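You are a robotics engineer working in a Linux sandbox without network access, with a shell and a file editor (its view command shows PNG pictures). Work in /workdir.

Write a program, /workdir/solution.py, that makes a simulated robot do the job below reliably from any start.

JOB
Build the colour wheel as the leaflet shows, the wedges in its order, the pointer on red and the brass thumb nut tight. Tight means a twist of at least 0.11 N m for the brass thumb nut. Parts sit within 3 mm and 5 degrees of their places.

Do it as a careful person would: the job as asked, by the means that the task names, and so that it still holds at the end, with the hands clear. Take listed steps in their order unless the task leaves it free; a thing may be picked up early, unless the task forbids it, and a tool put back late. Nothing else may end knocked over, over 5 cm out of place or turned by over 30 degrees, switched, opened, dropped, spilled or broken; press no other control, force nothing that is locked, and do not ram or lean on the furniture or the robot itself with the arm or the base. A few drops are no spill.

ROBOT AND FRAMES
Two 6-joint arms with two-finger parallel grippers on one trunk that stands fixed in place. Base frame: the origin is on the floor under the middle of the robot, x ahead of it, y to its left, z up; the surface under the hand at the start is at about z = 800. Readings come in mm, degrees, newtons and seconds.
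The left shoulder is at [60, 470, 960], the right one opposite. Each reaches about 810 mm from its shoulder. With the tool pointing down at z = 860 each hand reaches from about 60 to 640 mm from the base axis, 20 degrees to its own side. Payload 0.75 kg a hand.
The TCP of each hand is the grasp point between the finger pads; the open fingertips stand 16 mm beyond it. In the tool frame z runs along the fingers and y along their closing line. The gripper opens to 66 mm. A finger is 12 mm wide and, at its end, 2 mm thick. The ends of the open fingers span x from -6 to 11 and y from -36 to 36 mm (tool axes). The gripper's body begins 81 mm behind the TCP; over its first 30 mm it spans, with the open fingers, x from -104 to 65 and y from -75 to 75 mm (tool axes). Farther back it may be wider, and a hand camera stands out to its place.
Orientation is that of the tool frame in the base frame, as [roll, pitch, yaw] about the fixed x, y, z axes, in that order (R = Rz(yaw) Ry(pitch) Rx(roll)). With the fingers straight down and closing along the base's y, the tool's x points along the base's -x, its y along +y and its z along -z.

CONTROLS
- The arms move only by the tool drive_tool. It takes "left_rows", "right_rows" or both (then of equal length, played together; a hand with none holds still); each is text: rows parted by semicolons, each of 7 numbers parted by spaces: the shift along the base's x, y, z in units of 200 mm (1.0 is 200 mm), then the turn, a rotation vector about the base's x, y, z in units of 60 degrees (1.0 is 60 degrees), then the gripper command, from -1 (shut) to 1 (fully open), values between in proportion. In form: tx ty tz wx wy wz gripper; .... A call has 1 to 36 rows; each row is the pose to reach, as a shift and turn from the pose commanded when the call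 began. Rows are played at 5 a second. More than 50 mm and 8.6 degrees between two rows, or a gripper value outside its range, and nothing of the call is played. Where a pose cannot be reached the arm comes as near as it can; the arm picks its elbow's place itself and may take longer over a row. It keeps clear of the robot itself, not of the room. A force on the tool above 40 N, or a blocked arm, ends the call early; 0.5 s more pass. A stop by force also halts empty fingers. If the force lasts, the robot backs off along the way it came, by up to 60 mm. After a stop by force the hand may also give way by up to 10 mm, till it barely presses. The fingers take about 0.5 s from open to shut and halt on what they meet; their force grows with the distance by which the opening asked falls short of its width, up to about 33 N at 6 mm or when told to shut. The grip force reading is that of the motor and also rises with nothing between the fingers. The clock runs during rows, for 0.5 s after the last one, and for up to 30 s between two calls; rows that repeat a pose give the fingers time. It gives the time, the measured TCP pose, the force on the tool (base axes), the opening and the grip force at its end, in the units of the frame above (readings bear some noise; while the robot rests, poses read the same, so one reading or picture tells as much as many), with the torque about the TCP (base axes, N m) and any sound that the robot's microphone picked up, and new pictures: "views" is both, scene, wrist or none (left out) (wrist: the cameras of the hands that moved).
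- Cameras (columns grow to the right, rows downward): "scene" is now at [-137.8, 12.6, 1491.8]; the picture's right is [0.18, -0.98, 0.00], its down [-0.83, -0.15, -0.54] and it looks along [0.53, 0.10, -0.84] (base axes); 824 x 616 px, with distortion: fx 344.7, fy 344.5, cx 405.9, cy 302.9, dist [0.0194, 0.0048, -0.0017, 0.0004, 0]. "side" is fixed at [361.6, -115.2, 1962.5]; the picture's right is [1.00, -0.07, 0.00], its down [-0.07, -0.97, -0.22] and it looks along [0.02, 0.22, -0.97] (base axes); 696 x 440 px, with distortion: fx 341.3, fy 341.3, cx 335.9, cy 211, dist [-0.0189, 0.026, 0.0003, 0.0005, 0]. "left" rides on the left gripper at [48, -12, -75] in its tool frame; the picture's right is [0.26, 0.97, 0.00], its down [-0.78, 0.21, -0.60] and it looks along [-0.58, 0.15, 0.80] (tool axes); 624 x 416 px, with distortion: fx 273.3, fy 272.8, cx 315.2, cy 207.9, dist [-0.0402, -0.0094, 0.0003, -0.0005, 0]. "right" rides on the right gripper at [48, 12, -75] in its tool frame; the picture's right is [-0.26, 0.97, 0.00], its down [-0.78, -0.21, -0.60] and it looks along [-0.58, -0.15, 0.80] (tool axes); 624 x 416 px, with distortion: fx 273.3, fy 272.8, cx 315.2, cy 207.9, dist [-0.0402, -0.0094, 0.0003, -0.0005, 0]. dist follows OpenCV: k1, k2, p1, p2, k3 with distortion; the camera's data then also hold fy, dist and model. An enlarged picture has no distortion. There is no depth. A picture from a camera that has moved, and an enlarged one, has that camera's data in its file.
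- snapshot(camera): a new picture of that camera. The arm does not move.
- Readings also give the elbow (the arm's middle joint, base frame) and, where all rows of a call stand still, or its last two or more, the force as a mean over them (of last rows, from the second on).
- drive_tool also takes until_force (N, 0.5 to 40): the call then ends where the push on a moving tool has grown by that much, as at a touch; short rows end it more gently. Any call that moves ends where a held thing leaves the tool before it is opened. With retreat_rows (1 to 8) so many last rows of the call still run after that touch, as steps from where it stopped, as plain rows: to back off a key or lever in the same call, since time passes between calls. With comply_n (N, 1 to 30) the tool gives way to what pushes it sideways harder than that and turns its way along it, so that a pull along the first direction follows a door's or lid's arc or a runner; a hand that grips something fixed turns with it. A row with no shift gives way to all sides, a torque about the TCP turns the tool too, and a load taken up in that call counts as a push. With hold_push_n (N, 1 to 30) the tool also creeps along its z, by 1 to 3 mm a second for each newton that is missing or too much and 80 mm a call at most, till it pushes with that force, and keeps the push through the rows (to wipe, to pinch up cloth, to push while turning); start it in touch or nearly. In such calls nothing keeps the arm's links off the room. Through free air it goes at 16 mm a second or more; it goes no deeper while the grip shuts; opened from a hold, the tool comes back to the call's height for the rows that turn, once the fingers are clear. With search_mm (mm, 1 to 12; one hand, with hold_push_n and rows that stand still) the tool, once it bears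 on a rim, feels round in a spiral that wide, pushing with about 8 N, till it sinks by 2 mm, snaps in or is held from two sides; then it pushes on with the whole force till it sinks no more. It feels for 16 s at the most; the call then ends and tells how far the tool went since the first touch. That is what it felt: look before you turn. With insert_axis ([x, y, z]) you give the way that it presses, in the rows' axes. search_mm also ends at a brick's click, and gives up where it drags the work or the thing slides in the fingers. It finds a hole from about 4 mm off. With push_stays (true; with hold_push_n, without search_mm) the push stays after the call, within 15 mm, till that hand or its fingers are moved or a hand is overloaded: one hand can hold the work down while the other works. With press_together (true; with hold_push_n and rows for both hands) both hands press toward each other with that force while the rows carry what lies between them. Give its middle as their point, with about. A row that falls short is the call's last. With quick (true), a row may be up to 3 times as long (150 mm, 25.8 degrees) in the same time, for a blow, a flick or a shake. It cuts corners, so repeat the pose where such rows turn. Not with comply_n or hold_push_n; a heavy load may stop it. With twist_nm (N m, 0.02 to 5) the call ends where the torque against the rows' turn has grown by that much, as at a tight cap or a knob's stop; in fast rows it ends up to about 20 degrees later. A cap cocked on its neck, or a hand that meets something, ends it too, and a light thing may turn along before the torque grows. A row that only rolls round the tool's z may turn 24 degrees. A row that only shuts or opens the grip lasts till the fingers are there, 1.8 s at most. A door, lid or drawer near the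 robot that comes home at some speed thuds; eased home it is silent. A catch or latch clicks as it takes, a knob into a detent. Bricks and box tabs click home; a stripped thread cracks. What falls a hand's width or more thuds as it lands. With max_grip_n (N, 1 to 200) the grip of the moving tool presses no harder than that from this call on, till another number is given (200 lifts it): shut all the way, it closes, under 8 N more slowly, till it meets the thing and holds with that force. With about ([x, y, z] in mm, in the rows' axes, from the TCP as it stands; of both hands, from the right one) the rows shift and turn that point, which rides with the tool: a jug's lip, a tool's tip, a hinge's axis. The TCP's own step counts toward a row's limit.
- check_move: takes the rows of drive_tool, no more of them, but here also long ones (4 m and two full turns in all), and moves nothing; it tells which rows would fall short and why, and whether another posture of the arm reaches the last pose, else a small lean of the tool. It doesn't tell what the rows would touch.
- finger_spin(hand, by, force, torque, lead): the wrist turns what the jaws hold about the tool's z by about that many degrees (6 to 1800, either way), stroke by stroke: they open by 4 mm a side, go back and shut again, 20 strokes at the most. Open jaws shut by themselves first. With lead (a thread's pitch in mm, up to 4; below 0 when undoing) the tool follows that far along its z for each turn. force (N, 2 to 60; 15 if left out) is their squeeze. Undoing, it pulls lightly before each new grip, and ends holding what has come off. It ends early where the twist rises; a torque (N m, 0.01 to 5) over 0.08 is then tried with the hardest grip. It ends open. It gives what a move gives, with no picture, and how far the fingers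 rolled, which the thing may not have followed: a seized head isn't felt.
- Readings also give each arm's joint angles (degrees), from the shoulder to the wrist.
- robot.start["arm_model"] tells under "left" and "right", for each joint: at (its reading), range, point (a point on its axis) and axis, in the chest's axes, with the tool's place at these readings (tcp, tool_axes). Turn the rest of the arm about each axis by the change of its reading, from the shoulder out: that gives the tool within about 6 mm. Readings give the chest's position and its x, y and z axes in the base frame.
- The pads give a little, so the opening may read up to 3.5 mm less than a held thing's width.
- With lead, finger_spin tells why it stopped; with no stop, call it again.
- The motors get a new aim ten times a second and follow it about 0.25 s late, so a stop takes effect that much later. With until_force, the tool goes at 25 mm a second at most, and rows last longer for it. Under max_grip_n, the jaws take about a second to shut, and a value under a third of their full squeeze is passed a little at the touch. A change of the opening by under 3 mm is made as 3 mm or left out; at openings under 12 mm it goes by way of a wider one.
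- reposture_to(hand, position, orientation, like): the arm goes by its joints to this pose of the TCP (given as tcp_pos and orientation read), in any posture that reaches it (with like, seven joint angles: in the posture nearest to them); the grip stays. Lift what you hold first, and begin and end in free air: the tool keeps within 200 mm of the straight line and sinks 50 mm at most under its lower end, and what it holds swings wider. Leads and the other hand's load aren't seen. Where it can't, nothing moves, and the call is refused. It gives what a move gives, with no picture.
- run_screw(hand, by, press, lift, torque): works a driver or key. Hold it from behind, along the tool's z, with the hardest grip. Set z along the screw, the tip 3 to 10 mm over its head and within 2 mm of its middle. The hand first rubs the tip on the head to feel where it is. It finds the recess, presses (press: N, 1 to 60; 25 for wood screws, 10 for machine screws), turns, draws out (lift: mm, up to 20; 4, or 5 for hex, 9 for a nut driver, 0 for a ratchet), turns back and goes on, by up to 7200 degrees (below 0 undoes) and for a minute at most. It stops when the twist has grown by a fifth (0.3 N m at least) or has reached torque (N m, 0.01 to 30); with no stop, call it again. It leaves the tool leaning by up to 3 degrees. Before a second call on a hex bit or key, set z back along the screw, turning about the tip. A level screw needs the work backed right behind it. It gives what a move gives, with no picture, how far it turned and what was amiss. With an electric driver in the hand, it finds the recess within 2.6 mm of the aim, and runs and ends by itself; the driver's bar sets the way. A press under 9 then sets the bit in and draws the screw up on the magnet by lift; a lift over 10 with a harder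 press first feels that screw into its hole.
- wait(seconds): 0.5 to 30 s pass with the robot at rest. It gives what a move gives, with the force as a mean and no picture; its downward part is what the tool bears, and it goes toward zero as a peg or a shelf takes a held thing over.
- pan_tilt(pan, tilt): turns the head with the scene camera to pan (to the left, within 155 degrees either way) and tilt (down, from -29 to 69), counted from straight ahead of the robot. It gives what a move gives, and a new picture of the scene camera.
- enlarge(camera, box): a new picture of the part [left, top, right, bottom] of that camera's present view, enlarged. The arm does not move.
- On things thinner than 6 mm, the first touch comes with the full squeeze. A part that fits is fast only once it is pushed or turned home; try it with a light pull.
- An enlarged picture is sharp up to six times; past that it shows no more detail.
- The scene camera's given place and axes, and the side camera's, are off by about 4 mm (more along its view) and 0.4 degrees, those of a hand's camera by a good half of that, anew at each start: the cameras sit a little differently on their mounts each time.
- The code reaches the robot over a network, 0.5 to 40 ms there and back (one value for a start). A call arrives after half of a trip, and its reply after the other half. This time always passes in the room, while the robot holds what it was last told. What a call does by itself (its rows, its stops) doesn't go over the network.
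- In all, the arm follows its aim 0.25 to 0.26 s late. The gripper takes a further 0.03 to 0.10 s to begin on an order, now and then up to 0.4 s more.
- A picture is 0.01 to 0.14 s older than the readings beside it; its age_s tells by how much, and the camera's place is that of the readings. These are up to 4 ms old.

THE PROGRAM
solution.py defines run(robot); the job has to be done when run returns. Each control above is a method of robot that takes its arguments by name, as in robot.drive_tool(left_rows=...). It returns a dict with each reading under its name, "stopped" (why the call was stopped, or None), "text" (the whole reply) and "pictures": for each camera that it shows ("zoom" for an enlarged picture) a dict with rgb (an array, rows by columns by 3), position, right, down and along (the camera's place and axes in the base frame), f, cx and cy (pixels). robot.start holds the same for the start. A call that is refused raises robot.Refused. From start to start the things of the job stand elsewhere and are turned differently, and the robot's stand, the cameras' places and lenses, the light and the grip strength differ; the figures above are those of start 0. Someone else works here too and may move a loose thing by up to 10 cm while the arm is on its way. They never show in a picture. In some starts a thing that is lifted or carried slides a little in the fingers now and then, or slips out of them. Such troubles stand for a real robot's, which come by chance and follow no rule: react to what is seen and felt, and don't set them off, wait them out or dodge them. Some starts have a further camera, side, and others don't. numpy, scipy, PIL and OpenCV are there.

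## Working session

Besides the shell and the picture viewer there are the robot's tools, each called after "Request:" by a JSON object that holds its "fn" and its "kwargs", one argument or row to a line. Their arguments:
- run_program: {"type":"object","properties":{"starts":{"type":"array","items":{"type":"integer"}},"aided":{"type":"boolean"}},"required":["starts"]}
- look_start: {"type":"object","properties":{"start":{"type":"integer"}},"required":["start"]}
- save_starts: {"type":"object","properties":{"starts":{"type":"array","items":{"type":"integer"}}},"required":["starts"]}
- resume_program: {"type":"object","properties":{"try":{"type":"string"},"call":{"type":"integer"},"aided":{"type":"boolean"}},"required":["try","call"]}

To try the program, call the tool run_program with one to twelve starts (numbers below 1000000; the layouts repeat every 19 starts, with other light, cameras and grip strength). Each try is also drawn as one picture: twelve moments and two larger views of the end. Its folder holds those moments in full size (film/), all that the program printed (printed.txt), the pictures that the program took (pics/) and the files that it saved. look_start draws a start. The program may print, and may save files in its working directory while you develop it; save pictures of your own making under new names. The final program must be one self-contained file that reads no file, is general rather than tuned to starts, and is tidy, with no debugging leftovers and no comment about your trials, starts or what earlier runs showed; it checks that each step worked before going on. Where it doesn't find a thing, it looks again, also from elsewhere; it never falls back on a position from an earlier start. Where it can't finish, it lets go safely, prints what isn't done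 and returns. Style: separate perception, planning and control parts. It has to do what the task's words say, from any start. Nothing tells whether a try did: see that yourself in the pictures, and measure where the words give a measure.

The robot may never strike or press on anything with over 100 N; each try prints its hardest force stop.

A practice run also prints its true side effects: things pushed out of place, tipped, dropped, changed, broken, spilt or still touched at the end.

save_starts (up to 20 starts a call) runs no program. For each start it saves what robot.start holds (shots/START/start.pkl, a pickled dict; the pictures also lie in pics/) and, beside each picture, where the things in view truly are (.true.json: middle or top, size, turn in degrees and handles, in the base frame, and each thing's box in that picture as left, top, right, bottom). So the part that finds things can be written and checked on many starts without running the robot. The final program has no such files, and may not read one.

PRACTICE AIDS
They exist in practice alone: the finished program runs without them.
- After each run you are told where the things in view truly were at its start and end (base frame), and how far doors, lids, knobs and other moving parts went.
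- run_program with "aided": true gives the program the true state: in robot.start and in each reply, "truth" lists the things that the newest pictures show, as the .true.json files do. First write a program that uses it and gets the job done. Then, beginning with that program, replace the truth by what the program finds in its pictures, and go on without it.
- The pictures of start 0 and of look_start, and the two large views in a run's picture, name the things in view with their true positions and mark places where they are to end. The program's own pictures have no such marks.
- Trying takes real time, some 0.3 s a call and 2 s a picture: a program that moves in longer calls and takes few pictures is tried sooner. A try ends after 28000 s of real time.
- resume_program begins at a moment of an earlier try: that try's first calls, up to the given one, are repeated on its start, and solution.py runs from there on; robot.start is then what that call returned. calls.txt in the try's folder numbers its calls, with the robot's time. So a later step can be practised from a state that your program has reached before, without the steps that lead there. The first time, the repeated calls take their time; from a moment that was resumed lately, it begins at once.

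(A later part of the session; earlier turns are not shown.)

```bash
cd /workdir/dev; cat c_track.py d_find.py e_hand.py e_hand2.py
```

```text
# =============================================================================
# Perception: pictures, colours, and fitting solids to them
# =============================================================================

HUES = {"red": (-8, 10), "orange": (16, 33), "yellow": (44, 64), "green": (85, 125),
        "teal": (155, 190), "blue": (212, 232), "purple": (255, 295), "pink": (-42, -14),
        "nut": (34, 50)}


def ramp(value, zero, one):
    return np.clip((value - zero) / (one - zero), 0.0, 1.0)


def likeness(image, name):
    """From 0 to 1, how well each pixel's colour suits the named part."""
    hue, saturation, value = cv2.split(cv2.cvtColor(image / 255.0, cv2.COLOR_RGB2HSV))
    if name == "hub":
        return ramp(saturation, 0.38, 0.22) * ramp(value, 0.10, 0.25)
    if name == "pointer":
        return ramp(saturation, 0.40, 0.22) * ramp(value, 0.15, 0.60)
    low, high = HUES[name]
    off = np.abs(wrap(hue - (low + high) / 2)) - (high - low) / 2
    suits = ramp(off, 7.0, 0.0) * ramp(value, 0.04, 0.10)
    if name == "orange":
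        excess = image[..., 0] - image[..., 1]
        return suits * np.maximum(ramp(excess, 42, 66), ramp(excess / (image[..., 0] + 8), .33, .45))
    if name == "nut":
        return suits * np.maximum(ramp(saturation, 0.50, 0.72), 0.6 * ramp(value, 0.9, 1.0))
    return suits * ramp(saturation, *((0.28, 0.50) if name == "yellow" else (0.12, 0.26)))


class View:
    """A picture with its camera."""

    def __init__(self, picture):
        self.image = cv2.GaussianBlur(picture["rgb"].astype(np.float32), (0, 0), 0.7)
        self.height, self.width = self.image.shape[:2]
        red, green, blue = cv2.split(np.log(self.image + 25.0))
        self.tones = cv2.merge([(red + green + blue) / 3, 1.8 * (red - green), 1.3 * (blue - green)])
        axes = np.column_stack([picture["right"], picture["down"], picture["along"]])
        self.pose = make_pose(Rotation.from_matrix(axes).as_matrix(), picture["position"])
        self.focal = np.array([picture["f"], picture.get("fy", picture["f"])], float)
        self.centre = np.array([picture["cx"], picture["cy"]], float)
        self.dist = np.array(picture.get("dist", np.zeros(5)), float)
        self.covers = []
        self._likeness, self._steps = {}, {}

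    @property
    def eye(self):
        return self.pose[:3, 3]

    def seen_from(self, frame):
        """The same picture, with all places counted in another frame."""
        view, back = copy.copy(self), inverse(frame)
        view.pose = back @ self.pose
        view.covers = [(solid, back @ pose) for solid, pose in self.covers]
        return view

    def box(self, points):
        """A box in the picture, of the picture's own shape, that holds these points."""
        size = np.array([self.width, self.height])
        pixels = np.clip(self.project(points), 0, size)
        half = size * np.clip((np.ptp(pixels, axis=0) / size).max(), 1 / 6, 1.0) / 2
        middle = np.clip((pixels.min(axis=0) + pixels.max(axis=0)) / 2, half, size - half)
        return [int(round(v)) for v in (*(middle - half), *(middle + half))]

    def project(self, points):
        points = (np.atleast_2d(points) - self.eye) @ self.pose[:3, :3]
        xy = points[:, :2] / np.maximum(points[:, 2:], 1.0)
        if self.dist.any():
            k1, k2, p1, p2, k3 = self.dist
            x, y = xy.T
            r2 = np.minimum(x * x + y * y, 2.8)
            xy = (xy * (1 + r2 * (k1 + r2 * (k2 + r2 * k3)))[:, None]
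                  + np.column_stack([2 * p1 * x * y + p2 * (r2 + 2 * x * x),
                                     2 * p2 * x * y + p1 * (r2 + 2 * y * y)]))
        return xy * self.focal + self.centre

    def rays(self, pixels):
        matrix = np.diag([*self.focal, 1.0])
        matrix[:2, 2] = self.centre
        xy = cv2.undistortPoints(np.array(pixels, float).reshape(-1, 1, 2), matrix, self.dist)[:, 0]
        return unit(raised(xy, 1.0) @ self.pose[:3, :3].T)

    def on_level(self, pixels, z):
        """The points at height z that these pixels show."""
        rays = self.rays(pixels)
        return self.eye + rays * ((z - self.eye[2]) / np.minimum(rays[:, 2], -1e-3))[:, None]

    def scale(self, point):
        """Pixels to the millimetre at a point."""
        return self.focal[0] / max((point - self.eye) @ self.pose[:3, 2], 20.0)

    def inside(self, pixels, margin=3):
        return np.all((pixels >= margin) & (pixels < [self.width - margin, self.height - margin]),
                      axis=-1)

    def hidden(self, points, covers):
        hidden = np.zeros(len(points), bool)
        for solid, pose in self.covers + list(covers):
            local = inverse(pose)
            hidden |= solid.hides(apply(local, self.eye), apply(local, points),
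                                  1.5 if solid is FINGER else 0.8)
        return hidden

    def likeness(self, name):
        if name not in self._likeness:
            self._likeness[name] = likeness(self.image, name).astype(np.float32)
        return self._likeness[name]

    def steps(self, slack):
        """For each of eight directions, how clearly an edge runs across it near each pixel."""
        if slack not in self._steps:
            tones = cv2.GaussianBlur(self.tones, (0, 0), 0.8)
            dx, dy = (cv2.Sobel(tones, cv2.CV_32F, *order) / 8 for order in ((1, 0), (0, 1)))
            xx, xy, yy = ((a * b).sum(axis=2) for a, b in ((dx, dx), (dx, dy), (dy, dy)))
            kernel = cv2.getStructuringElement(cv2.MORPH_ELLIPSE, (2 * slack + 1,) * 2)
            self._steps[slack] = []
            for c, s in circle(1.0, 16)[:8]:
                along = np.maximum(c * c * xx + 2 * c * s * xy + s * s * yy, 0)
                step = np.sqrt(along) - 1.5 * np.sqrt(np.maximum(xx + yy - along, 0))
                step = np.maximum(step, 0).astype(np.float32)
                step = cv2.dilate(step / (step + 0.04), kernel)
                self._steps[slack].append(cv2.GaussianBlur(step, (0, 0), 0.5 * slack + 0.3))
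        return self._steps[slack]


def sample(image, pixels):
    pixels = pixels.astype(np.float32)
    return cv2.remap(image, pixels[..., 0], pixels[..., 1], cv2.INTER_LINEAR,
                     borderMode=cv2.BORDER_REPLICATE)


class Model:
    """Solids that are fixed to each other, each with its colour's name and its pose."""

    def __init__(self, members, covers=()):
        self.members, self.covers = members, list(covers)

    def visible(self, view, pose):
        """For each member: its name, its visible edges, their pixels and outward normals."""
        placed = [(solid, pose @ local) for _, solid, local in self.members]
        for i, (name, solid, _) in enumerate(self.members):
            edges = solid.edges(apply(inverse(placed[i][1]), view.eye)).moved(placed[i][1])
            others = [other for j, other in enumerate(placed) if j != i]
            edges = edges.only(view.inside(view.project(edges.points))
                               & ~view.hidden(edges.points, self.covers + others))
            if len(edges.points):
                pixels = view.project(edges.points)
                run = unit(view.project(edges.points + 0.1 * edges.tangents) - pixels)
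                normals = np.column_stack([run[:, 1], -run[:, 0]])
                out = view.project(edges.points + 0.1 * edges.outward) - pixels
                normals *= np.where(np.sum(out * normals, axis=1) < 0, -1, 1)[:, None]
                yield name, edges, pixels, normals


def model_of(part, covers=()):
    return Model([(part.name, part.solid, np.eye(4))], covers)


def slide_search(view, model, poses, window, slack):
    """Shift each pose in the picture to where edges and colour agree; best first."""
    steps, results = view.steps(slack), []
    size = 2 * window + 1
    for pose in poses:
        total, count = np.zeros((size, size), np.float32), 0
        for name, edges, pixels, normals in model.visible(view, pose):
            bins = np.round(np.arctan2(normals[:, 1], normals[:, 0]) / (np.pi / 8)).astype(int) % 8
            stride = max(1, len(pixels) // 80)
            for i in range(0, len(pixels), stride):
                patch = window_of(steps[bins[i]], pixels[i], size)
                if name and edges.kinds[i] == OUTLINE:
                    colour, depth = view.likeness(name), (slack + 2.5) * normals[i]
                    inner = window_of(colour, pixels[i] - depth, size)
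                    outer = window_of(colour, pixels[i] + depth, size)
                    patch = 0.6 * patch + 0.5 * inner - 0.3 * outer
                total += stride * patch
                count += stride
        if count >= 12:
            row, column = np.unravel_index(total.argmax(), total.shape)
            middle = np.clip(view.project(pose[:3, 3])[0], 0, [view.width, view.height])
            before, after = view.rays([middle, middle + [column - window, row - window]])
            moved = pose.copy()
            moved[:3, 3] += (after - before) * np.linalg.norm(pose[:3, 3] - view.eye)
            results.append((total.max() / (count + 10), moved))
    return sorted(results, key=lambda result: -result[0])


def window_of(image, pixel, size):
    return cv2.getRectSubPix(image, (size, size), (round(pixel[0]), round(pixel[1])))


def nearest_edges(view, name, kinds, pixels, normals, reach):
    """Along each normal, the offset of the most likely edge, and its strength."""
    offsets = np.arange(-np.ceil(reach) - 2.5, np.ceil(reach) + 2.6, 0.5)
    line = pixels[:, None] + offsets[None, :, None] * normals[:, None]
    tones = sample(view.tones, line)
    change = tones[:, 7:-3] - tones[:, 3:-7]
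    change[..., 0] *= np.where(kinds == OUTLINE, 0.7, 1.5)[:, None]
    strength = np.linalg.norm(change, axis=2)
    darkening = (kinds == RIM) | (kinds == HOLE)
    if darkening.any():
        bright = sample(view.image, line).sum(axis=2)
        drop = (bright[:, 3:-7] - bright[:, 7:-3]) / (bright.max(axis=1, keepdims=True) + 60)
        strength[darkening] = 1.5 * np.maximum(drop[darkening], 0)
    merit = strength / (strength + 0.25)
    if name:
        colour = sample(view.likeness(name), line)
        inner, outer = colour[:, :-10], colour[:, 10:]
        merit *= np.where((kinds == OUTLINE)[:, None], (0.35 + 0.65 * inner) * (1 - 0.6 * outer),
                          np.where((kinds == CREASE)[:, None],
                                   0.35 + 0.65 * np.minimum(inner, outer), 1.0))
    offsets = offsets[5:-5]
    peak = np.zeros(strength.shape, bool)
    peak[:, 1:-1] = (strength[:, 1:-1] >= strength[:, :-2]) & (strength[:, 1:-1] > strength[:, 2:])
    merit *= peak * np.exp(-0.5 * (offsets / reach) ** 2)
    best, rows = np.clip(merit.argmax(axis=1), 1, len(offsets) - 2), np.arange(len(pixels))
    before, at, after = (strength[rows, best + step] for step in (-1, 0, 1))
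    fine = 0.25 * (before - after) / np.minimum(before - 2 * at + after, -1e-6)
    return offsets[best] + np.clip(fine, -0.3, 0.3), at * peak[rows, best]


class Fit:
    """A fitted pose, with the share of its visible edges that the picture bears out."""

    def __init__(self, pose, support=0.0, count=0, spread=None):
        self.pose, self.support, self.count = pose, support, count
        self.spread = np.full(6, np.inf) if spread is None else spread


def refine(view, model, pose, reach, prior, sigma):
    """Pull the model's edges onto the picture's, held by a prior pose of that spread."""
    fit = Fit(pose)
    for reach in [max(reach * share, 2.0) for share in (1, 0.8, 0.6, 0.45, 0.3, 0.2)] + [2.0]:
        found = [(edges.points, pixels, normals,
                  *nearest_edges(view, name, edges.kinds, pixels, normals, reach))
                 for name, edges, pixels, normals in model.visible(view, pose)]
        if not found:
            return Fit(pose)
        points, pixels, normals, offsets, strength = map(np.concatenate, zip(*found))
        slope = np.column_stack([np.sum((view.project(points + 0.1 * axis) - pixels) * normals, 1)
                                 for axis in np.eye(3)]) / 0.1
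        jacobian = np.hstack([slope, np.radians(np.cross(points - pose[:3, 3], slope))])
        trust = ramp(strength, 0.04, 0.16)
        pull, firmness = np.concatenate(difference(prior, pose)), 1.0 / np.square(sigma)
        step, tolerance = np.zeros(6), max(0.6, reach / 4)
        for _ in range(5):
            misfit = (offsets - jacobian @ step) / tolerance
            weights = trust / (1 + misfit ** 2) ** 2 / (2 * tolerance) ** 2
            normal = jacobian.T @ (weights[:, None] * jacobian) + np.diag(firmness)
            step = np.linalg.solve(normal, jacobian.T @ (weights * offsets) + firmness * pull)
        pose = shift(step[:3]) @ turn_about(pose[:3, 3], step[3:]) @ pose
        agree = trust * ramp(np.abs(offsets - jacobian @ step), 1.6, 0.6)
        fit = Fit(pose, agree.mean(), int(agree.sum()), np.sqrt(np.diag(np.linalg.inv(normal))))
    return fit


def colour_share(view, part, pose):
    """How much of the part's outline has the part's colour just inside it, and not outside."""
    for name, edges, pixels, normals in model_of(part).visible(view, pose):
        outline = edges.kinds == OUTLINE
        if outline.any():
            depths = np.array([-2.0, -1.0, 1.5]) * max(view.scale(pose[:3, 3]), 2.0)
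            line = pixels[outline, None] + depths[None, :, None] * normals[outline, None]
            deep, shallow, outer = sample(view.likeness(name), line).T
            return float(np.mean(np.maximum(deep, shallow) - 0.5 * outer))
    return 0.0


# =============================================================================
# Perception: finding the tray and the parts
# =============================================================================

def attitudes(part, thorough):
    """Orientations in which a loose part may be lying."""
    if part.solid is NUT:
        rings = ((0, 1), (25, 6), (50, 10), (75, 14), (100, 14), (135, 8), (180, 1))
        return [turn(tilt * heading(a)) for tilt, count in rings
                for a in np.arange(count) * 360.0 / count]
    if part.solid is HUB:
        rings = ((0, 1), (20, 6), (45, 8), (90, 12)) if thorough else ((0, 1), (18, 6))
        return [turn(tilt * heading(a)) for tilt, count in rings
                for a in np.arange(count) * 360.0 / count]
    if part.solid is POINTER:
        tips = [turn([roll, 0, 0]) for roll in ((0, 28, -28, 90) if thorough else (0, 28, -28))]
        return [turn_z(yaw) @ tip for yaw in range(0, 360, 6) for tip in tips]
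    tips = [np.eye(4)]
    if thorough:
        tips += [turn(25 * heading(a)) for a in range(0, 360, 90)]
        tips += [turn([0, 90, 0]), turn([0, -90, 0]), turn([90, 0, 0]) @ turn_z(-22.5)]
    return [turn_z(yaw) @ tip for yaw in range(0, 360, 10) for tip in tips]


def blobs(view, part, count):
    """Pixels around which there is a patch of the part's colour, of about its size."""
    size = {NUT: 9.0, POINTER: 9.0, HUB: 15.0, WEDGE: 16.0}[part.solid]
    middle = view.on_level([view.width / 2, view.height / 2], BOARD_Z)[0]
    size = min(size * view.scale(middle), 40.0)
    colour = cv2.resize(view.likeness(part.name), None, fx=0.25, fy=0.25,
                        interpolation=cv2.INTER_AREA)
    score = (cv2.GaussianBlur(colour, (0, 0), size / 4)
             - 1.2 * cv2.GaussianBlur(colour, (0, 0), 2.5 * size / 4))
    peaks = (score == cv2.dilate(score, np.ones((2 * int(size / 4) + 3,) * 2))) & (score > 0.04)
    pixels = np.argwhere(peaks)[np.argsort(-score[peaks]), ::-1] * 4 + 1.5
    if not len(pixels):
        return []
    places = view.on_level(pixels, BOARD_Z + 10)
    within = (np.all((places[:, :2] > WORK_AREA[0]) & (places[:, :2] < WORK_AREA[1]), axis=1)
              & ~view.hidden(places, []))
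    return list(pixels[within][:count])


def merit_of(view, part, fit):
    """One figure, from 0 to 1, for how surely the fit shows the part."""
    share = ramp(colour_share(view, part, fit.pose), 0.0, 0.55)
    return fit.support * share * ramp(fit.count, 8, 30)


def upright(part, pose):
    """The same solid, with its z turned up where its symmetry allows."""
    if part.solid is not NUT and pose[2, 2] < 0:
        pose = pose @ turn([180, 0, 0])
    return shift(pose[:3, 3]) @ turn(swing(UP, pose[:3, 2])) if part.round else pose


def best_fit(view, part, guesses, window, sigma, covers=(), keep=4):
    """Search around the guesses and refine the most promising; gives the merit and the fit."""
    model, best = model_of(part, covers), (0.0, Fit(guesses[0]))
    scale = view.scale(guesses[0][:3, 3])
    slack = int(np.clip(round(1.2 * scale), 1, 4))
    for _, pose in slide_search(view, model, guesses, int(window * scale) + 1, slack)[:keep]:
        fit = refine(view, model, pose, 3.0 * slack + 1, pose, sigma)
        merit = merit_of(view, part, fit)
        if merit > best[0]:
            best = merit, fit
    best[1].pose = upright(part, best[1].pose)
    return best


def lying(view, part, pixel, attitude, level):
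    """The pose in that attitude which rests on the level and shows at the pixel."""
    return shift(view.on_level(pixel, level - part.solid.lowest(attitude))[0]) @ attitude


def detect(view, part, levels=(BOARD_Z,), thorough=False):
    """Look for a part anywhere in the picture."""
    best = (0.0, None)
    for pixel in blobs(view, part, 8 if thorough else 4):
        guesses = [lying(view, part, pixel, attitude, level)
                   for attitude in attitudes(part, thorough) for level in levels]
        found = best_fit(view, part, guesses, 28 if part.solid is POINTER else 16,
                         [30, 30, 5, 12, 12, 12], keep=8 if thorough else 4)
        best = max(best, found, key=lambda result: result[0])
        if best[0] > 0.72:
            break
    return best


def detect_tray(view):
    """Find the tray by the pattern of its pale walls, as seen from straight above."""
    step, z = 2.0, BOARD_Z + PLATE + WALL
    xs, ys = (np.arange(low - 100, high + 100, step) for low, high in WORK_AREA.T)
    grid = np.stack(np.meshgrid(xs, ys, [z], indexing="ij"), axis=-1).reshape(-1, 3)
    pixels = view.project(grid).reshape(len(xs), len(ys), 2)
    above = sample(view.tones[..., 0], pixels)
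    above = (above - cv2.GaussianBlur(above, (0, 0), 4)).clip(-0.3, 0.3) * view.inside(pixels)
    best = (-np.inf, None)
    for yaw in range(-21, 22, 3):
        pattern = np.zeros((105, 105), np.float32)
        for point in apply(turn_z(yaw), TRAY.points - 1.5 * TRAY.second) / step + 52:
            pattern[int(round(point[0])), int(round(point[1]))] = 1
        pattern = cv2.GaussianBlur(pattern, (0, 0), 0.8) - cv2.GaussianBlur(pattern, (0, 0), 4)
        score = cv2.matchTemplate(above.astype(np.float32), pattern, cv2.TM_CCORR)
        i, j = np.unravel_index(score.argmax(), score.shape)
        if score.max() > best[0]:
            best = score.max(), shift(xs[i + 52], ys[j + 52], z - WALL) @ turn_z(yaw)
    return best[1]


def finger_edges(gap):
    """Points, tangents and outward directions of the finger edges that a hand camera sees."""
    outward = np.where(np.abs(FINGER.tangents[:, :1]) > 0.9, UP,
                       np.where(FINGER.points[:, :1] < 0, [-1.0, 0, 0], [1.0, 1.0, 0]))
    edges = Edges(FINGER.points, FINGER.tangents, outward, FINGER.kinds)
    both = [edges.moved(pose) for pose in finger_poses(np.eye(4), gap)]
    return [np.vstack([getattr(side, field) for side in both])
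            for field in ("points", "tangents", "outward")]


def find_mount(views, mount, gap):
    """Correct the camera's place on the gripper by where the fingers show in its pictures."""
    view = views[0]
    bright = np.mean([np.log(v.image.max(axis=2) + 25.0) for v in views], axis=0)
    points, tangents, outward = finger_edges(gap)

    def pixels_at(offset, nudge=0.0):
        return view.project(apply(view.pose @ inverse(mount), points - offset + nudge))

    run = unit(pixels_at(0.0, 0.1 * tangents) - pixels_at(0.0))
    normals = np.column_stack([run[:, 1], -run[:, 0]])
    normals *= np.sign(np.sum((pixels_at(0.0, 0.1 * outward) - pixels_at(0.0)) * normals, 1))[:, None]
    best = np.zeros(3)
    for step, count, width in ((1.0, 8, 2.5), (0.4, 3, 1.2), (0.15, 3, 1.0)):
        blurred = cv2.GaussianBlur(bright, (0, 0), width / 2)
        grid = best + step * np.array(list(itertools.product(range(-count, count + 1), repeat=3)))
        pixels = np.array([pixels_at(offset) for offset in grid])
        rise = sample(blurred, pixels + width * normals) - sample(blurred, pixels - width * normals)
        score = (rise / (np.abs(rise) + 0.4)).mean(axis=1)
        best = grid[score.argmax()]
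    return shift(best) @ mount, score.max()


def track_tray(view, scene, covers=(), window=8.0):
    """Fit the tray, with what is on it, near where it is believed to be."""
    model, sigma = scene.wheel(covers), [30, 30, 30, 8, 8, 8]
    if window < 10:
        fit = refine(view, model, scene.tray, 7, scene.tray, [3, 3, 2, 0.8, 0.8, 1.0])
        if fit.support > 0.72:
            return fit
    turns = (0, -3, 3, -6, 6) if window > 10 else (0,)
    guesses = [turn_about(view.eye, yaw * UP) @ scene.tray for yaw in turns]
    found = slide_search(view, model, guesses, int(2 * window * view.scale(scene.tray[:3, 3])), 4)
    fits = [refine(view, model, refine(view, model, pose, 12, pose, sigma).pose, 4, pose, sigma)
            for _, pose in found[:2]]
    return max(fits, key=lambda fit: fit.support, default=Fit(scene.tray))


def track_part(view, part, pose, window, covers=()):
    """Fit a part near where it is believed to be; gives the merit and the fit."""
    middle = pose[:3, 3]
    if part.solid is NUT:
        guesses = [pose] + [shift(middle) @ attitude for attitude in attitudes(part, False)]
    elif window < 8:
        guesses = [pose]
    else:
        guesses = [shift(depth * unit(middle - view.eye)) @ turn_about(middle, yaw * UP) @ pose
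                   for depth in (0, -9, 9) for yaw in ((0,) if part.round else (0, -7, 7))]
    return best_fit(view, part, guesses, window, [20, 20, 10, 8, 8, 8], covers,
                    keep=8 if part.solid is NUT else 3)


def track_held(view, part, tool, held, search):
    """Fit a part in the fingers; its pose is counted in the tool's frame."""
    view, sigma = view.seen_from(tool), [6, 1, 6, 3, 8, 4]
    if not search:
        fit = refine(view, model_of(part), held, 8, held, sigma)
        if fit.support > 0.7:
            fit.pose = same_way_round(part, fit.pose, held)
            return merit_of(view, part, fit), fit
    guesses = [shift(0, 0, depth) @ turn_about([PAD_X, 0, 10], [0, lean, 0]) @ held
               for depth in (0, -4, 4) for lean in (0, -8, 8, -18, 18)]
    found = slide_search(view, model_of(part), guesses, 24, 3)
    fits = [refine(view, model_of(part), pose, 10, pose @ shift(0, 0, 0), sigma) for _, pose in found[:4]]
    merit, fit = max(((merit_of(view, part, fit), fit) for fit in fits),
                     key=lambda result: result[0], default=(0.0, Fit(held)))
    fit.pose = same_way_round(part, fit.pose, held)
    return merit, fit


def same_way_round(part, pose, like):
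    """For a round part, the pose spun about its axis to be most like another."""
    if not part.round:
        return pose
    return make_pose(turn(swing(like[:3, 2], pose[:3, 2]))[:3, :3] @ like[:3, :3], pose[:3, 3])
```

```bash
cd /workdir/dev; cat k_kin.py p_plan.py; cat lib.py t13.py mont.py
```

```text
# =============================================================================
# Planning: what an arm can reach
# =============================================================================

DOWN = make_pose(np.diag([-1.0, 1.0, -1.0]))


def lean_of(tools):
    """How far the fingers are from pointing straight down."""
    return np.degrees(np.arccos(np.clip(-tools[..., 2, 2], -1.0, 1.0)))


class Kinematics:
    """One arm: waist, shoulder, elbow, forearm roll, wrist pitch and wrist roll.

    Angles are counted so that zero is the arm stretched straight up. The motors' readings
    miss the tool's true pose by an error that turns with the waist.
    """

    def __init__(self, model, chest):
        real = [i for i, axis in enumerate(model["axis"]) if np.any(axis)]
        points = np.array(model["point"], float)[real] + chest
        upper = points[2] - points[1]
        self.shoulder = points[1]
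        self.upper = np.linalg.norm(upper)
        self.fore = np.linalg.norm(points[4] - points[2])
        self.hand = np.linalg.norm(np.add(model["tcp"], chest) - points[4])
        mirror = np.sign(model["axis"][0][2])
        ahead = heading(mirror * model["at"][0])
        crank = np.degrees(np.arctan2(upper @ ahead, upper[2])) - model["at"][1]
        limits = (np.array(model["range"], float)[real].T * [mirror, 1, 1, mirror, 1, mirror]
                  + [0, crank, -crank, 0, 0, 0])
        self.low, self.high = limits.min(axis=0), limits.max(axis=0)
        self.low[4] = 12.0
        self.turn_error, self.shift_error = np.eye(3), np.zeros(3)

    def forward(self, angles):
        pose = shift(self.shoulder)
        lengths = (0, self.upper, self.fore, 0, self.hand, 0)
        for angle, axis, length in zip(angles, (2, 1, 1, 2, 1, 2), lengths):
            pose = pose @ turn(np.eye(3)[axis] * angle) @ shift(0, 0, length)
        return pose

    def wrist(self, poses):
        return poses[..., :3, 3] - self.hand * poses[..., :3, 2] - self.shoulder

    def solve(self, poses):
        """Joint angles for poses as the motors read them, elbow up."""
        x, y, z = np.moveaxis(self.wrist(poses), -1, 0)
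        cosine = np.clip((x * x + y * y + z * z - self.upper ** 2 - self.fore ** 2)
                         / (2 * self.upper * self.fore), -1, 1)
        waist, elbow = np.arctan2(y, x), np.arccos(cosine)
        shoulder = (np.arctan2(np.hypot(x, y), z)
                    - np.arctan2(self.fore * np.sin(elbow), self.upper + self.fore * cosine))
        pitch = shoulder + elbow
        side = np.stack([-np.sin(waist), np.cos(waist), 0 * waist], axis=-1)
        along = np.stack([np.cos(waist) * np.sin(pitch), np.sin(waist) * np.sin(pitch),
                          np.cos(pitch)], axis=-1)
        r = np.stack([np.cross(side, along), side, along], axis=-2) @ poses[..., :3, :3]
        return np.degrees(np.stack(
            [waist, shoulder, elbow, np.arctan2(r[..., 1, 2], r[..., 0, 2]),
             np.arccos(np.clip(r[..., 2, 2], -1, 1)), np.arctan2(r[..., 2, 1], -r[..., 2, 0])], -1))

    def waist_axes(self, poses):
        ahead = unit((poses[..., :3, 3] - self.shoulder) * [1, 1, 0])
        return np.stack([ahead, np.cross(UP, ahead), UP + 0 * ahead], axis=-1)

    def offset(self, poses, axes, turn_error, shift_error):
        moved = np.array(poses)
        moved[..., :3, :3] = axes @ turn_error @ np.swapaxes(axes, -1, -2) @ poses[..., :3, :3]
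        moved[..., :3, 3] += axes @ shift_error
        return moved

    def as_read(self, poses):
        return self.offset(poses, self.waist_axes(poses), self.turn_error.T, -self.shift_error)

    def truly(self, read):
        pose = read
        for _ in range(3):
            pose = self.offset(read, self.waist_axes(pose), self.turn_error, self.shift_error)
        return pose

    def calibrate(self, read, pose):
        """Take it that the tool is at this pose when the motors read so."""
        axes = self.waist_axes(pose)
        self.turn_error = axes.T @ pose[:3, :3] @ read[:3, :3].T @ axes
        self.shift_error = axes.T @ (pose[:3, 3] - read[:3, 3])

    def spare_reach(self, poses):
        return self.upper + self.fore - np.linalg.norm(self.wrist(self.as_read(poses)), axis=-1)

    def strain(self, poses):
        """A cost for working at these poses: infinite where the arm cannot."""
        spare, lean = self.spare_reach(poses), lean_of(poses)
        angles = self.solve(self.as_read(poses))
        room = np.minimum(angles - self.low, self.high - angles).min(axis=-1)
        cost = (lean / 30) ** 2 + 1.5 * ramp(spare, 35, 10) ** 2 + ramp(room, 25, 6) ** 2
        return np.where((spare > 10) & (room > 6) & (lean < 52), cost, np.inf)

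    def within_reach(self, pose, spare=12.0):
        """The pose, leant back toward the shoulder as far as the arm needs."""
        axis = self.waist_axes(pose)[:, 1]
        for lean in np.arange(0.0, 60.0, 0.5):
            leant = turn_about(pose[:3, 3], -lean * axis) @ pose
            if self.spare_reach(leant) >= spare:
                break
        return leant
# =============================================================================
# Planning: grasps, places and routes
# =============================================================================

class Scene:
    """Where things are believed to be."""

    def __init__(self):
        self.parts = kit()
        self.tray = self.board = None

    def pose_of(self, part):
        return part.pose if part.on_tray is None else self.tray @ part.on_tray

    def obstacles(self, but=None):
        return [(TRAY, self.tray)] + [(part.solid, self.pose_of(part)) for part in self.parts
                                      if part is not but and self.pose_of(part) is not None]

    def wheel(self, covers=()):
        """The tray with all that has been put on it."""
        return Model([(None, TRAY, np.eye(4))] + [(part.name, part.solid, part.on_tray)
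                     for part in self.parts if part.on_tray is not None], covers)


def clearance(tool, gap, obstacles):
    """About how far the gripper stays from the obstacles."""
    fingers, least = finger_poses(tool, gap), np.inf
    corners = np.vstack([apply(finger, FINGER.corners) for finger in fingers])
    for solid, pose in obstacles:
        distance = np.linalg.norm(pose[:2, 3] - tool[:2, 3]) - solid.radius
        if distance < 220:
            least = min(least, BODY.distance(apply(inverse(tool) @ pose, solid.corners)).min() - 4)
        if distance < 90:
            least = min(least, solid.distance(apply(inverse(pose), corners)).min(),
                        *(FINGER.distance(apply(inverse(finger) @ pose, solid.probes)).min()
                          for finger in fingers))
    return min(least, apply(tool, BODY.corners)[:, 2].min() - BOARD_Z - 10)


def lowest_finger(tool, gap):
    return min(FINGER.lowest(finger) for finger in finger_poses(tool, gap))


class Grasp:
    """A way to hold a part: the tool's pose in the part's frame."""

    def __init__(self, tool, width, cost=0.0):
        self.tool, self.width, self.cost = tool, width, cost


def grip_lines(solid):
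    """Where a part can be pinched: middle, direction, width, deepest fingertip and cost."""
    if solid is WEDGE:
        return [((0, 0, 4.5), heading(a), WEDGE_LENGTH, -1.5, 0.0) for a in (0, 180)] + [
            ((0, 0, 0), side * UP, WEDGE_HEIGHT, -np.inf, 2.0) for side in (1, -1)]
    if solid is POINTER:
        return [((-23.5, 0, 1.5), heading(a), 18.0, -3.5, 0.0) for a in (90, -90)] + [
            ((0, 0, 1.5), heading(a + b), 30.0, -3.5, 0.5 + abs(b) / 50)
            for a in (90, -90) for b in (0, 25, -25)]
    if solid is HUB:
        return [((0, 0, 4), heading(90), 2 * HUB_RADIUS, -3.0, 0.0)]
    return [((0, 0, -1.5), heading(90), 2 * NUT_RADIUS, -7.5, 0.0)]


def grasps_of(solid):
    """Each grip line, with the tool leant around it in steps."""
    grasps = []
    for middle, closing, width, deepest, cost in grip_lines(solid):
        along = -UP if abs(closing[2]) < 0.5 else heading(0)
        upright_tool = make_pose(np.column_stack([np.cross(closing, along), closing, along]), middle)
        for lean in np.arange(-180.0, 180.0, 5.0):
            pad_x = 0.0 if solid is NUT and abs(lean) < 20 else PAD_X
            tool = upright_tool @ turn([0, lean, 0]) @ shift(-pad_x, 0, 6.0 - TIP_Z)
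            tool[2, 3] += max(deepest - lowest_finger(tool, width), 0.0)
            grasps.append(Grasp(tool, width, cost))
    return grasps


GRASPS = {solid: grasps_of(solid) for solid in (WEDGE, HUB, POINTER, NUT)}
RIGHTS_ITSELF = {WEDGE: 45.0, HUB: 35.0, POINTER: 35.0, NUT: 60.0}
YAWS = np.array([turn_z(yaw) for yaw in range(0, 360, 15)])
ENTRY_PLAY = 4.0
REGRASP_COST = 2.0


def wedge_entry(tilt, outward=0.0, raised_by=0.0):
    """A wedge relative to its seat, with its wide end tilted up about the narrow one."""
    edge = np.array([-WEDGE_LENGTH / 2, 0, -WEDGE_HEIGHT / 2])
    return shift(outward, 0, raised_by) @ turn_about(edge, [0, -tilt, 0])


def entries(part):
    """Poses, relative to its seat, in which a part can be put in, and their costs."""
    if part.solid is WEDGE:
        tilts, costs = (8, 4, 13, 18), (0.0, 0.8, 0.8, 3.0)
        return np.array([wedge_entry(tilt, ENTRY_PLAY) for tilt in tilts]), np.array(costs)
    poses = YAWS if part.round else np.eye(4)[None]
    return poses, np.zeros(len(poses))


class Step:
    """One carry: which arm takes the part how, and where it puts it."""

    def __init__(self, cost=np.inf, **fields):
        self.cost = cost
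        self.arm = self.grasp = self.take = self.gap = self.entry = self.spot = None
        self.__dict__.update(fields)

    def then(self, cost, **fields):
        return Step(**{**self.__dict__, **fields, "cost": self.cost + cost})


def cheapest(steps):
    return min(steps, key=lambda step: step.cost, default=Step())


def by_cost(costs, count):
    """Indices of the lowest finite costs, in rising order."""
    order = np.argsort(costs, axis=None)[:count]
    return [np.unravel_index(i, costs.shape) for i in order if np.isfinite(costs.flat[i])]


class Planner:
    """Chooses how to get one part from where it is to its seat."""

    def __init__(self, scene, arms, part):
        self.scene, self.arms, self.part = scene, arms, part
        self.obstacles = scene.obstacles(but=part)
        self._seatings = {}

    def picking(self, arm, grasp, pose):
        """The best way for that arm to get that grasp on the part at that pose."""
        skews = np.array([0, 7, -7, 14, -14])
        pad = [0, 0, TIP_Z - 6]
        spins = YAWS if self.part.round else np.eye(4)[None]
        tools = pose @ spins[:, None] @ grasp.tool @ np.array([turn_about(pad, [s, 0, 0]) for s in skews])
        if lean_of(tools).min() > 52:
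            return Step()
        costs = arm.kin.strain(tools) + (skews / 7) ** 2 + grasp.cost
        floor, best = self.part.solid.lowest(pose) + 1.2, Step()
        for index in by_cost(costs, 30):
            for play, penalty in ((18, 0.0), (12, 0.4), (7, 1.5)):
                if costs[index] + penalty >= best.cost:
                    break
                gap = min(grasp.width + play, FULL_GAP)
                lift = max(floor - lowest_finger(tools[index], gap), 0.0)
                take = shift(lift * UP) @ tools[index]
                room = clearance(take, gap, self.obstacles)
                if lift < 5 and room > -2:
                    cost = costs[index] + penalty + (lift / 2.5) ** 2 + 4 * ramp(room, 4, -2) ** 2
                    best = cheapest([best, Step(cost, arm=arm, grasp=grasp, take=take, gap=gap)])
        return best

    def seating(self, arm, grasp):
        """The best way to put the part on its seat with that grasp."""
        if (arm, grasp) not in self._seatings:
            poses, costs = entries(self.part)
            tools = self.scene.tray @ self.part.seat @ poses @ grasp.tool
            costs = costs + arm.kin.strain(tools)
            if self.part.solid is NUT:
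                costs = costs + (lean_of(tools) / 5) ** 2
            clear = (Step(costs[index], entry=poses[index]) for index in by_cost(costs, 12)
                     if clearance(tools[index], grasp.width + 8, self.obstacles) > 0.5)
            self._seatings[arm, grasp] = next(clear, Step())
        return self._seatings[arm, grasp]

    def spots(self):
        """Level poses on the free stretches of the board, by place and by yaw."""
        solid, spots = self.part.solid, []
        size = 25.0 if solid is POINTER else solid.radius
        for x, y in itertools.product(np.arange(-80, 81, 20), np.arange(-360, 361, 20)):
            place = apply(self.scene.board, [x, y, BOARD_SIZE[2] / 2 - solid.lowest(np.eye(4))])
            if all(other.distance(apply(inverse(pose), [[*place[:2], pose[2, 3]]]))[0] > 0.7 * size + 6
                   for other, pose in self.obstacles):
                spots.append(shift(place) @ YAWS)
        return np.array(spots)

    def onward(self, spots):
        """For each spot, the cost of taking the part from there to its seat, and by what grasp."""
        costs, ways = np.full(spots.shape[:2], np.inf), np.empty(spots.shape[:2], object)
        for arm, grasp in itertools.product(self.arms, GRASPS[self.part.solid]):
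            if lean_of(grasp.tool) < 46 and np.isfinite(self.seating(arm, grasp).cost):
                cost = arm.kin.strain(spots @ grasp.tool) + grasp.cost + self.seating(arm, grasp).cost
                if self.part.round:
                    cost[:] = cost.min(axis=1, keepdims=True)
                ways[cost < costs] = Step(arm=arm, grasp=grasp)
                costs = np.minimum(costs, cost)
        return costs, ways

    def releases(self, grasp):
        """Attitudes in which to let go of the part on the board, and their costs."""
        lean, limit = lean_of(grasp.tool), RIGHTS_ITSELF[self.part.solid]
        for tilt in (0, 15, 30, 45, 60, 90, 120):
            if 0 <= lean - tilt < 50:
                attitude = turn(tilt * unit(np.cross(grasp.tool[:3, 2], -UP)))
                rise = self.part.solid.lowest(np.eye(4)) - self.part.solid.lowest(attitude)
                yield shift(rise * UP) @ attitude, (tilt / 25) ** 2 + 8.0 * (tilt > limit)

    def by_the_board(self, holds, ceiling):
        """The best way to set the part down, to be taken again by a better grasp."""
        spots = self.spots()
        if not len(spots):
            return Step()
        onward, ways = self.onward(spots)
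        onward = np.minimum(onward, 30.0) + REGRASP_COST
        options = []
        for hold in sorted(holds, key=lambda hold: hold.cost)[:40]:
            for release, cost in self.releases(hold.grasp):
                if hold.cost + cost + onward.min() < ceiling:
                    costs = cost + onward + hold.arm.kin.strain(spots @ (release @ hold.grasp.tool))
                    options += [(hold.then(costs[index], spot=spots[index] @ release), index)
                                for index in by_cost(costs, 60)]
        best = Step(ceiling)
        for step, index in sorted(options, key=lambda option: option[0].cost)[:400]:
            if step.cost >= best.cost:
                break
            if self.has_room(step.spot, step.grasp):
                way = ways[index]
                crowded = way and not self.part.round and not self.has_room(spots[index], way.grasp)
                best = cheapest([best, step.then(6.0 if crowded else 0.0)])
        return best if best.arm else Step()

    def has_room(self, pose, grasp):
        points = apply(pose, self.part.solid.probes)
        return (all(solid.distance(apply(inverse(other), points)).min() > 8
                    for solid, other in self.obstacles)
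                and clearance(pose @ grasp.tool, grasp.width + 16, self.obstacles) > 5)

    def finish(self, holds):
        """Straight to the seat if that is easy, else by way of the board."""
        direct = cheapest(hold.then(self.seating(hold.arm, hold.grasp).cost,
                                    entry=self.seating(hold.arm, hold.grasp).entry) for hold in holds)
        if direct.cost < REGRASP_COST + 1.0:
            return direct
        return cheapest([direct, self.by_the_board(holds, direct.cost)])

    def from_rest(self, arms):
        holds = [self.picking(arm, grasp, self.part.pose)
                 for arm in arms for grasp in GRASPS[self.part.solid]]
        return self.finish([hold for hold in holds if hold.arm])

    def from_hand(self, arm, grasp):
        return self.finish([Step(0.0, arm=arm, grasp=grasp)])


def route(kin, start, goal, load, obstacles):
    """Poses from start to goal that carry the load's points low, but over all in the way."""
    first, last = kin.solve(kin.as_read(np.array([start, goal])))
    count = int(max(np.linalg.norm(goal[:3, 3] - start[:3, 3]) / 8, np.abs(last - first).max() / 3)) + 2
    path = [make_pose(kin.truly(kin.forward(first + share * (last - first)))[:3, :3],
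                      start[:3, 3] + share * (goal[:3, 3] - start[:3, 3]))
            for share in np.linspace(0, 1, count)]
    points = np.array([apply(pose, load) for pose in path])
    floor = np.full(points.shape[:2], BOARD_Z + 18.0)
    for solid, pose in obstacles:
        for hull in solid.hulls:
            corners = apply(pose, hull.corners)
            middle = corners[:, :2].mean(axis=0)
            radius = np.linalg.norm(corners[:, :2] - middle, axis=1).max()
            over = np.linalg.norm(points[..., :2] - middle, axis=-1) < radius + 18
            floor[over] = np.maximum(floor[over], corners[:, 2].max() + 11)
    lifts = np.maximum((floor - points[..., 2]).max(axis=1), 0.0)
    steps = np.arange(count)
    lifts = (lifts[None] - 6.0 * np.abs(steps[:, None] - steps[None])).max(axis=1)
    lifted = [kin.within_reach(shift(lift * UP) @ pose, 8.0) for lift, pose in zip(lifts, path)]
    return lifted + [goal]
import pickle,sys,glob,time,os,json
exec(''.join(open('/workdir/dev/'+f).read() for f in ['a_geom.py','b_shapes.py','c_track.py','d_find.py','e_hand.py','k_kin.py','p_plan.py']))
np.set_printoptions(precision=2,suppress=True,linewidth=200)
def load(n):
    p=pickle.load(open(n+'.pkl','rb')); p['rgb']=cv2.imread(n+'.png')[:,:,::-1]; v=View(p); v.p=p; return v
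def tname(part): return {'hub':'grey hub','pointer':'white pointer','nut':'brass thumb nut'}.get(part.name,part.name+' wedge')
def tcentre(part,T): return apply(T,{'pointer':[16,0,0],'nut':[0,0,-3]}.get(part.name,[0,0,0]))
def crop(v,model,T,size=300,rad=None,label=''):
    c=v.project(T[:3,3])[0]; r=(rad or model.members[0][1].radius*1.25)*v.scale(T[:3,3]); s=size/2/r
    A=np.array([[s,0,size/2-s*c[0]],[0,s,size/2-s*c[1]]]); im=cv2.warpAffine(np.ascontiguousarray(v.p['rgb'][:,:,::-1]),A,(size,size),flags=cv2.INTER_CUBIC)
    for n,e,px,nr in model.visible(v,T):
        for u in px: cv2.circle(im,tuple((A@[*u,1]).round().astype(int)),1,(0,255,0),-1)
    cv2.putText(im,label,(2,12),0,.45,(0,255,255),1); return im
def mont(ims,cols,out='/workdir/v/m.png'):
    ims=list(ims)
    while len(ims)%cols: ims.append(ims[0]*0)
    cv2.imwrite(out,np.vstack([np.hstack(ims[i:i+cols]) for i in range(0,len(ims),cols)]))
def readpose(r,h): return make_pose(Rotation.from_euler('xyz',r[h+'_orientation'],degrees=True).as_matrix(),r[h+'_tcp_pos'])
exec(open('/workdir/dev/lib.py').read())
class A:
    def __init__(s,n,st): s.name=n; s.kin=Kinematics(st['arm_model'][n],np.array(st['chest position']))
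def scene_of(i):
    st=pickle.load(open(f'/workdir/shots/{i}/start.pkl','rb')); TR={}
    for f in glob.glob(f'/workdir/shots/{i}/pics/*.true.json'): TR.update({t['name']:t for t in json.load(open(f))['things']})
    sc=Scene(); b=TR['colour wheel base']; sc.tray=shift(*b['centre'][:2],824)@turn_z(b['yaw']+90); sc.board=shift(0,0,-19.5)@sc.tray
    for p in sc.parts:
        t=TR.get(tname(p))
        if t is None: print('missing',p.name); p.pose=shift(sc.tray[0,3],300*(1 if p.name in('nut','hub','orange','yellow','teal','purple') else -1),820); continue
        yaw=t['yaw']+(90 if p.name=='pointer' else 0); c=np.array(t['centre'],float); d=c-sc.tray[:3,3]
        out=heading(0) if d[0]>80 else heading(90*np.sign(d[1])); R=turn(t['tilt']*np.cross(UP,out))@turn_z(yaw)
        p.pose=shift(c)@R@shift(-np.array({'pointer':[16,0,0],'nut':[0,0,-3]}.get(p.name,[0,0,0])))
    return sc,[A(n,st) for n in ('left','right')]
if __name__=='__main__':
  for i in map(int,sys.argv[1:]):
    sc,arms=scene_of(i); out=[]; t0=time.time()
    for p in sc.parts:
        txt=p.name[:3]+':'
        for k in range(4):
            s=Planner(sc,arms,p).from_rest(arms)
            if s.arm is None: txt+='FAIL'; break
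            txt+='%s%.0f'%(s.arm.name[0],lean_of(s.take))
            if s.spot is None: txt+='>%.0f(%.1f)'%(lean_of(p.seat@s.entry@s.grasp.tool),s.cost); break
            txt+='>%.0f*%s'%(lean_of(s.spot@s.grasp.tool),'t%.0f '%tilt_of(s.spot) if tilt_of(s.spot)>1 else '')
            p.pose=levelled(s.spot); p.pose[2,3]+=BOARD_Z-p.solid.lowest(p.pose)
        p.on_tray=p.seat; out.append(txt)
    print(i,sc.tray[:2,3],*out,'%.0fs'%(time.time()-t0),flush=True)
import sys,cv2,numpy as np
out=sys.argv[1]; cols=int(sys.argv[2]); w=int(sys.argv[3]); ims=[]
for f in sys.argv[4:]:
    im=cv2.imread(f)
    if im is None: print('missing',f); continue
    im=cv2.resize(im,(w,int(im.shape[0]*w/im.shape[1])),interpolation=cv2.INTER_AREA); cv2.putText(im,f.split('/')[-1][:-4],(4,16),0,.5,(0,255,255),1); ims.append(im)
h=max(i.shape[0] for i in ims); ims=[np.pad(i,((0,h-i.shape[0]),(0,0),(0,0))) for i in ims]
while len(ims)%cols: ims.append(ims[0]*0)
cv2.imwrite(out,np.vstack([np.hstack(ims[i:i+cols]) for i in range(0,len(ims),cols)]))
```

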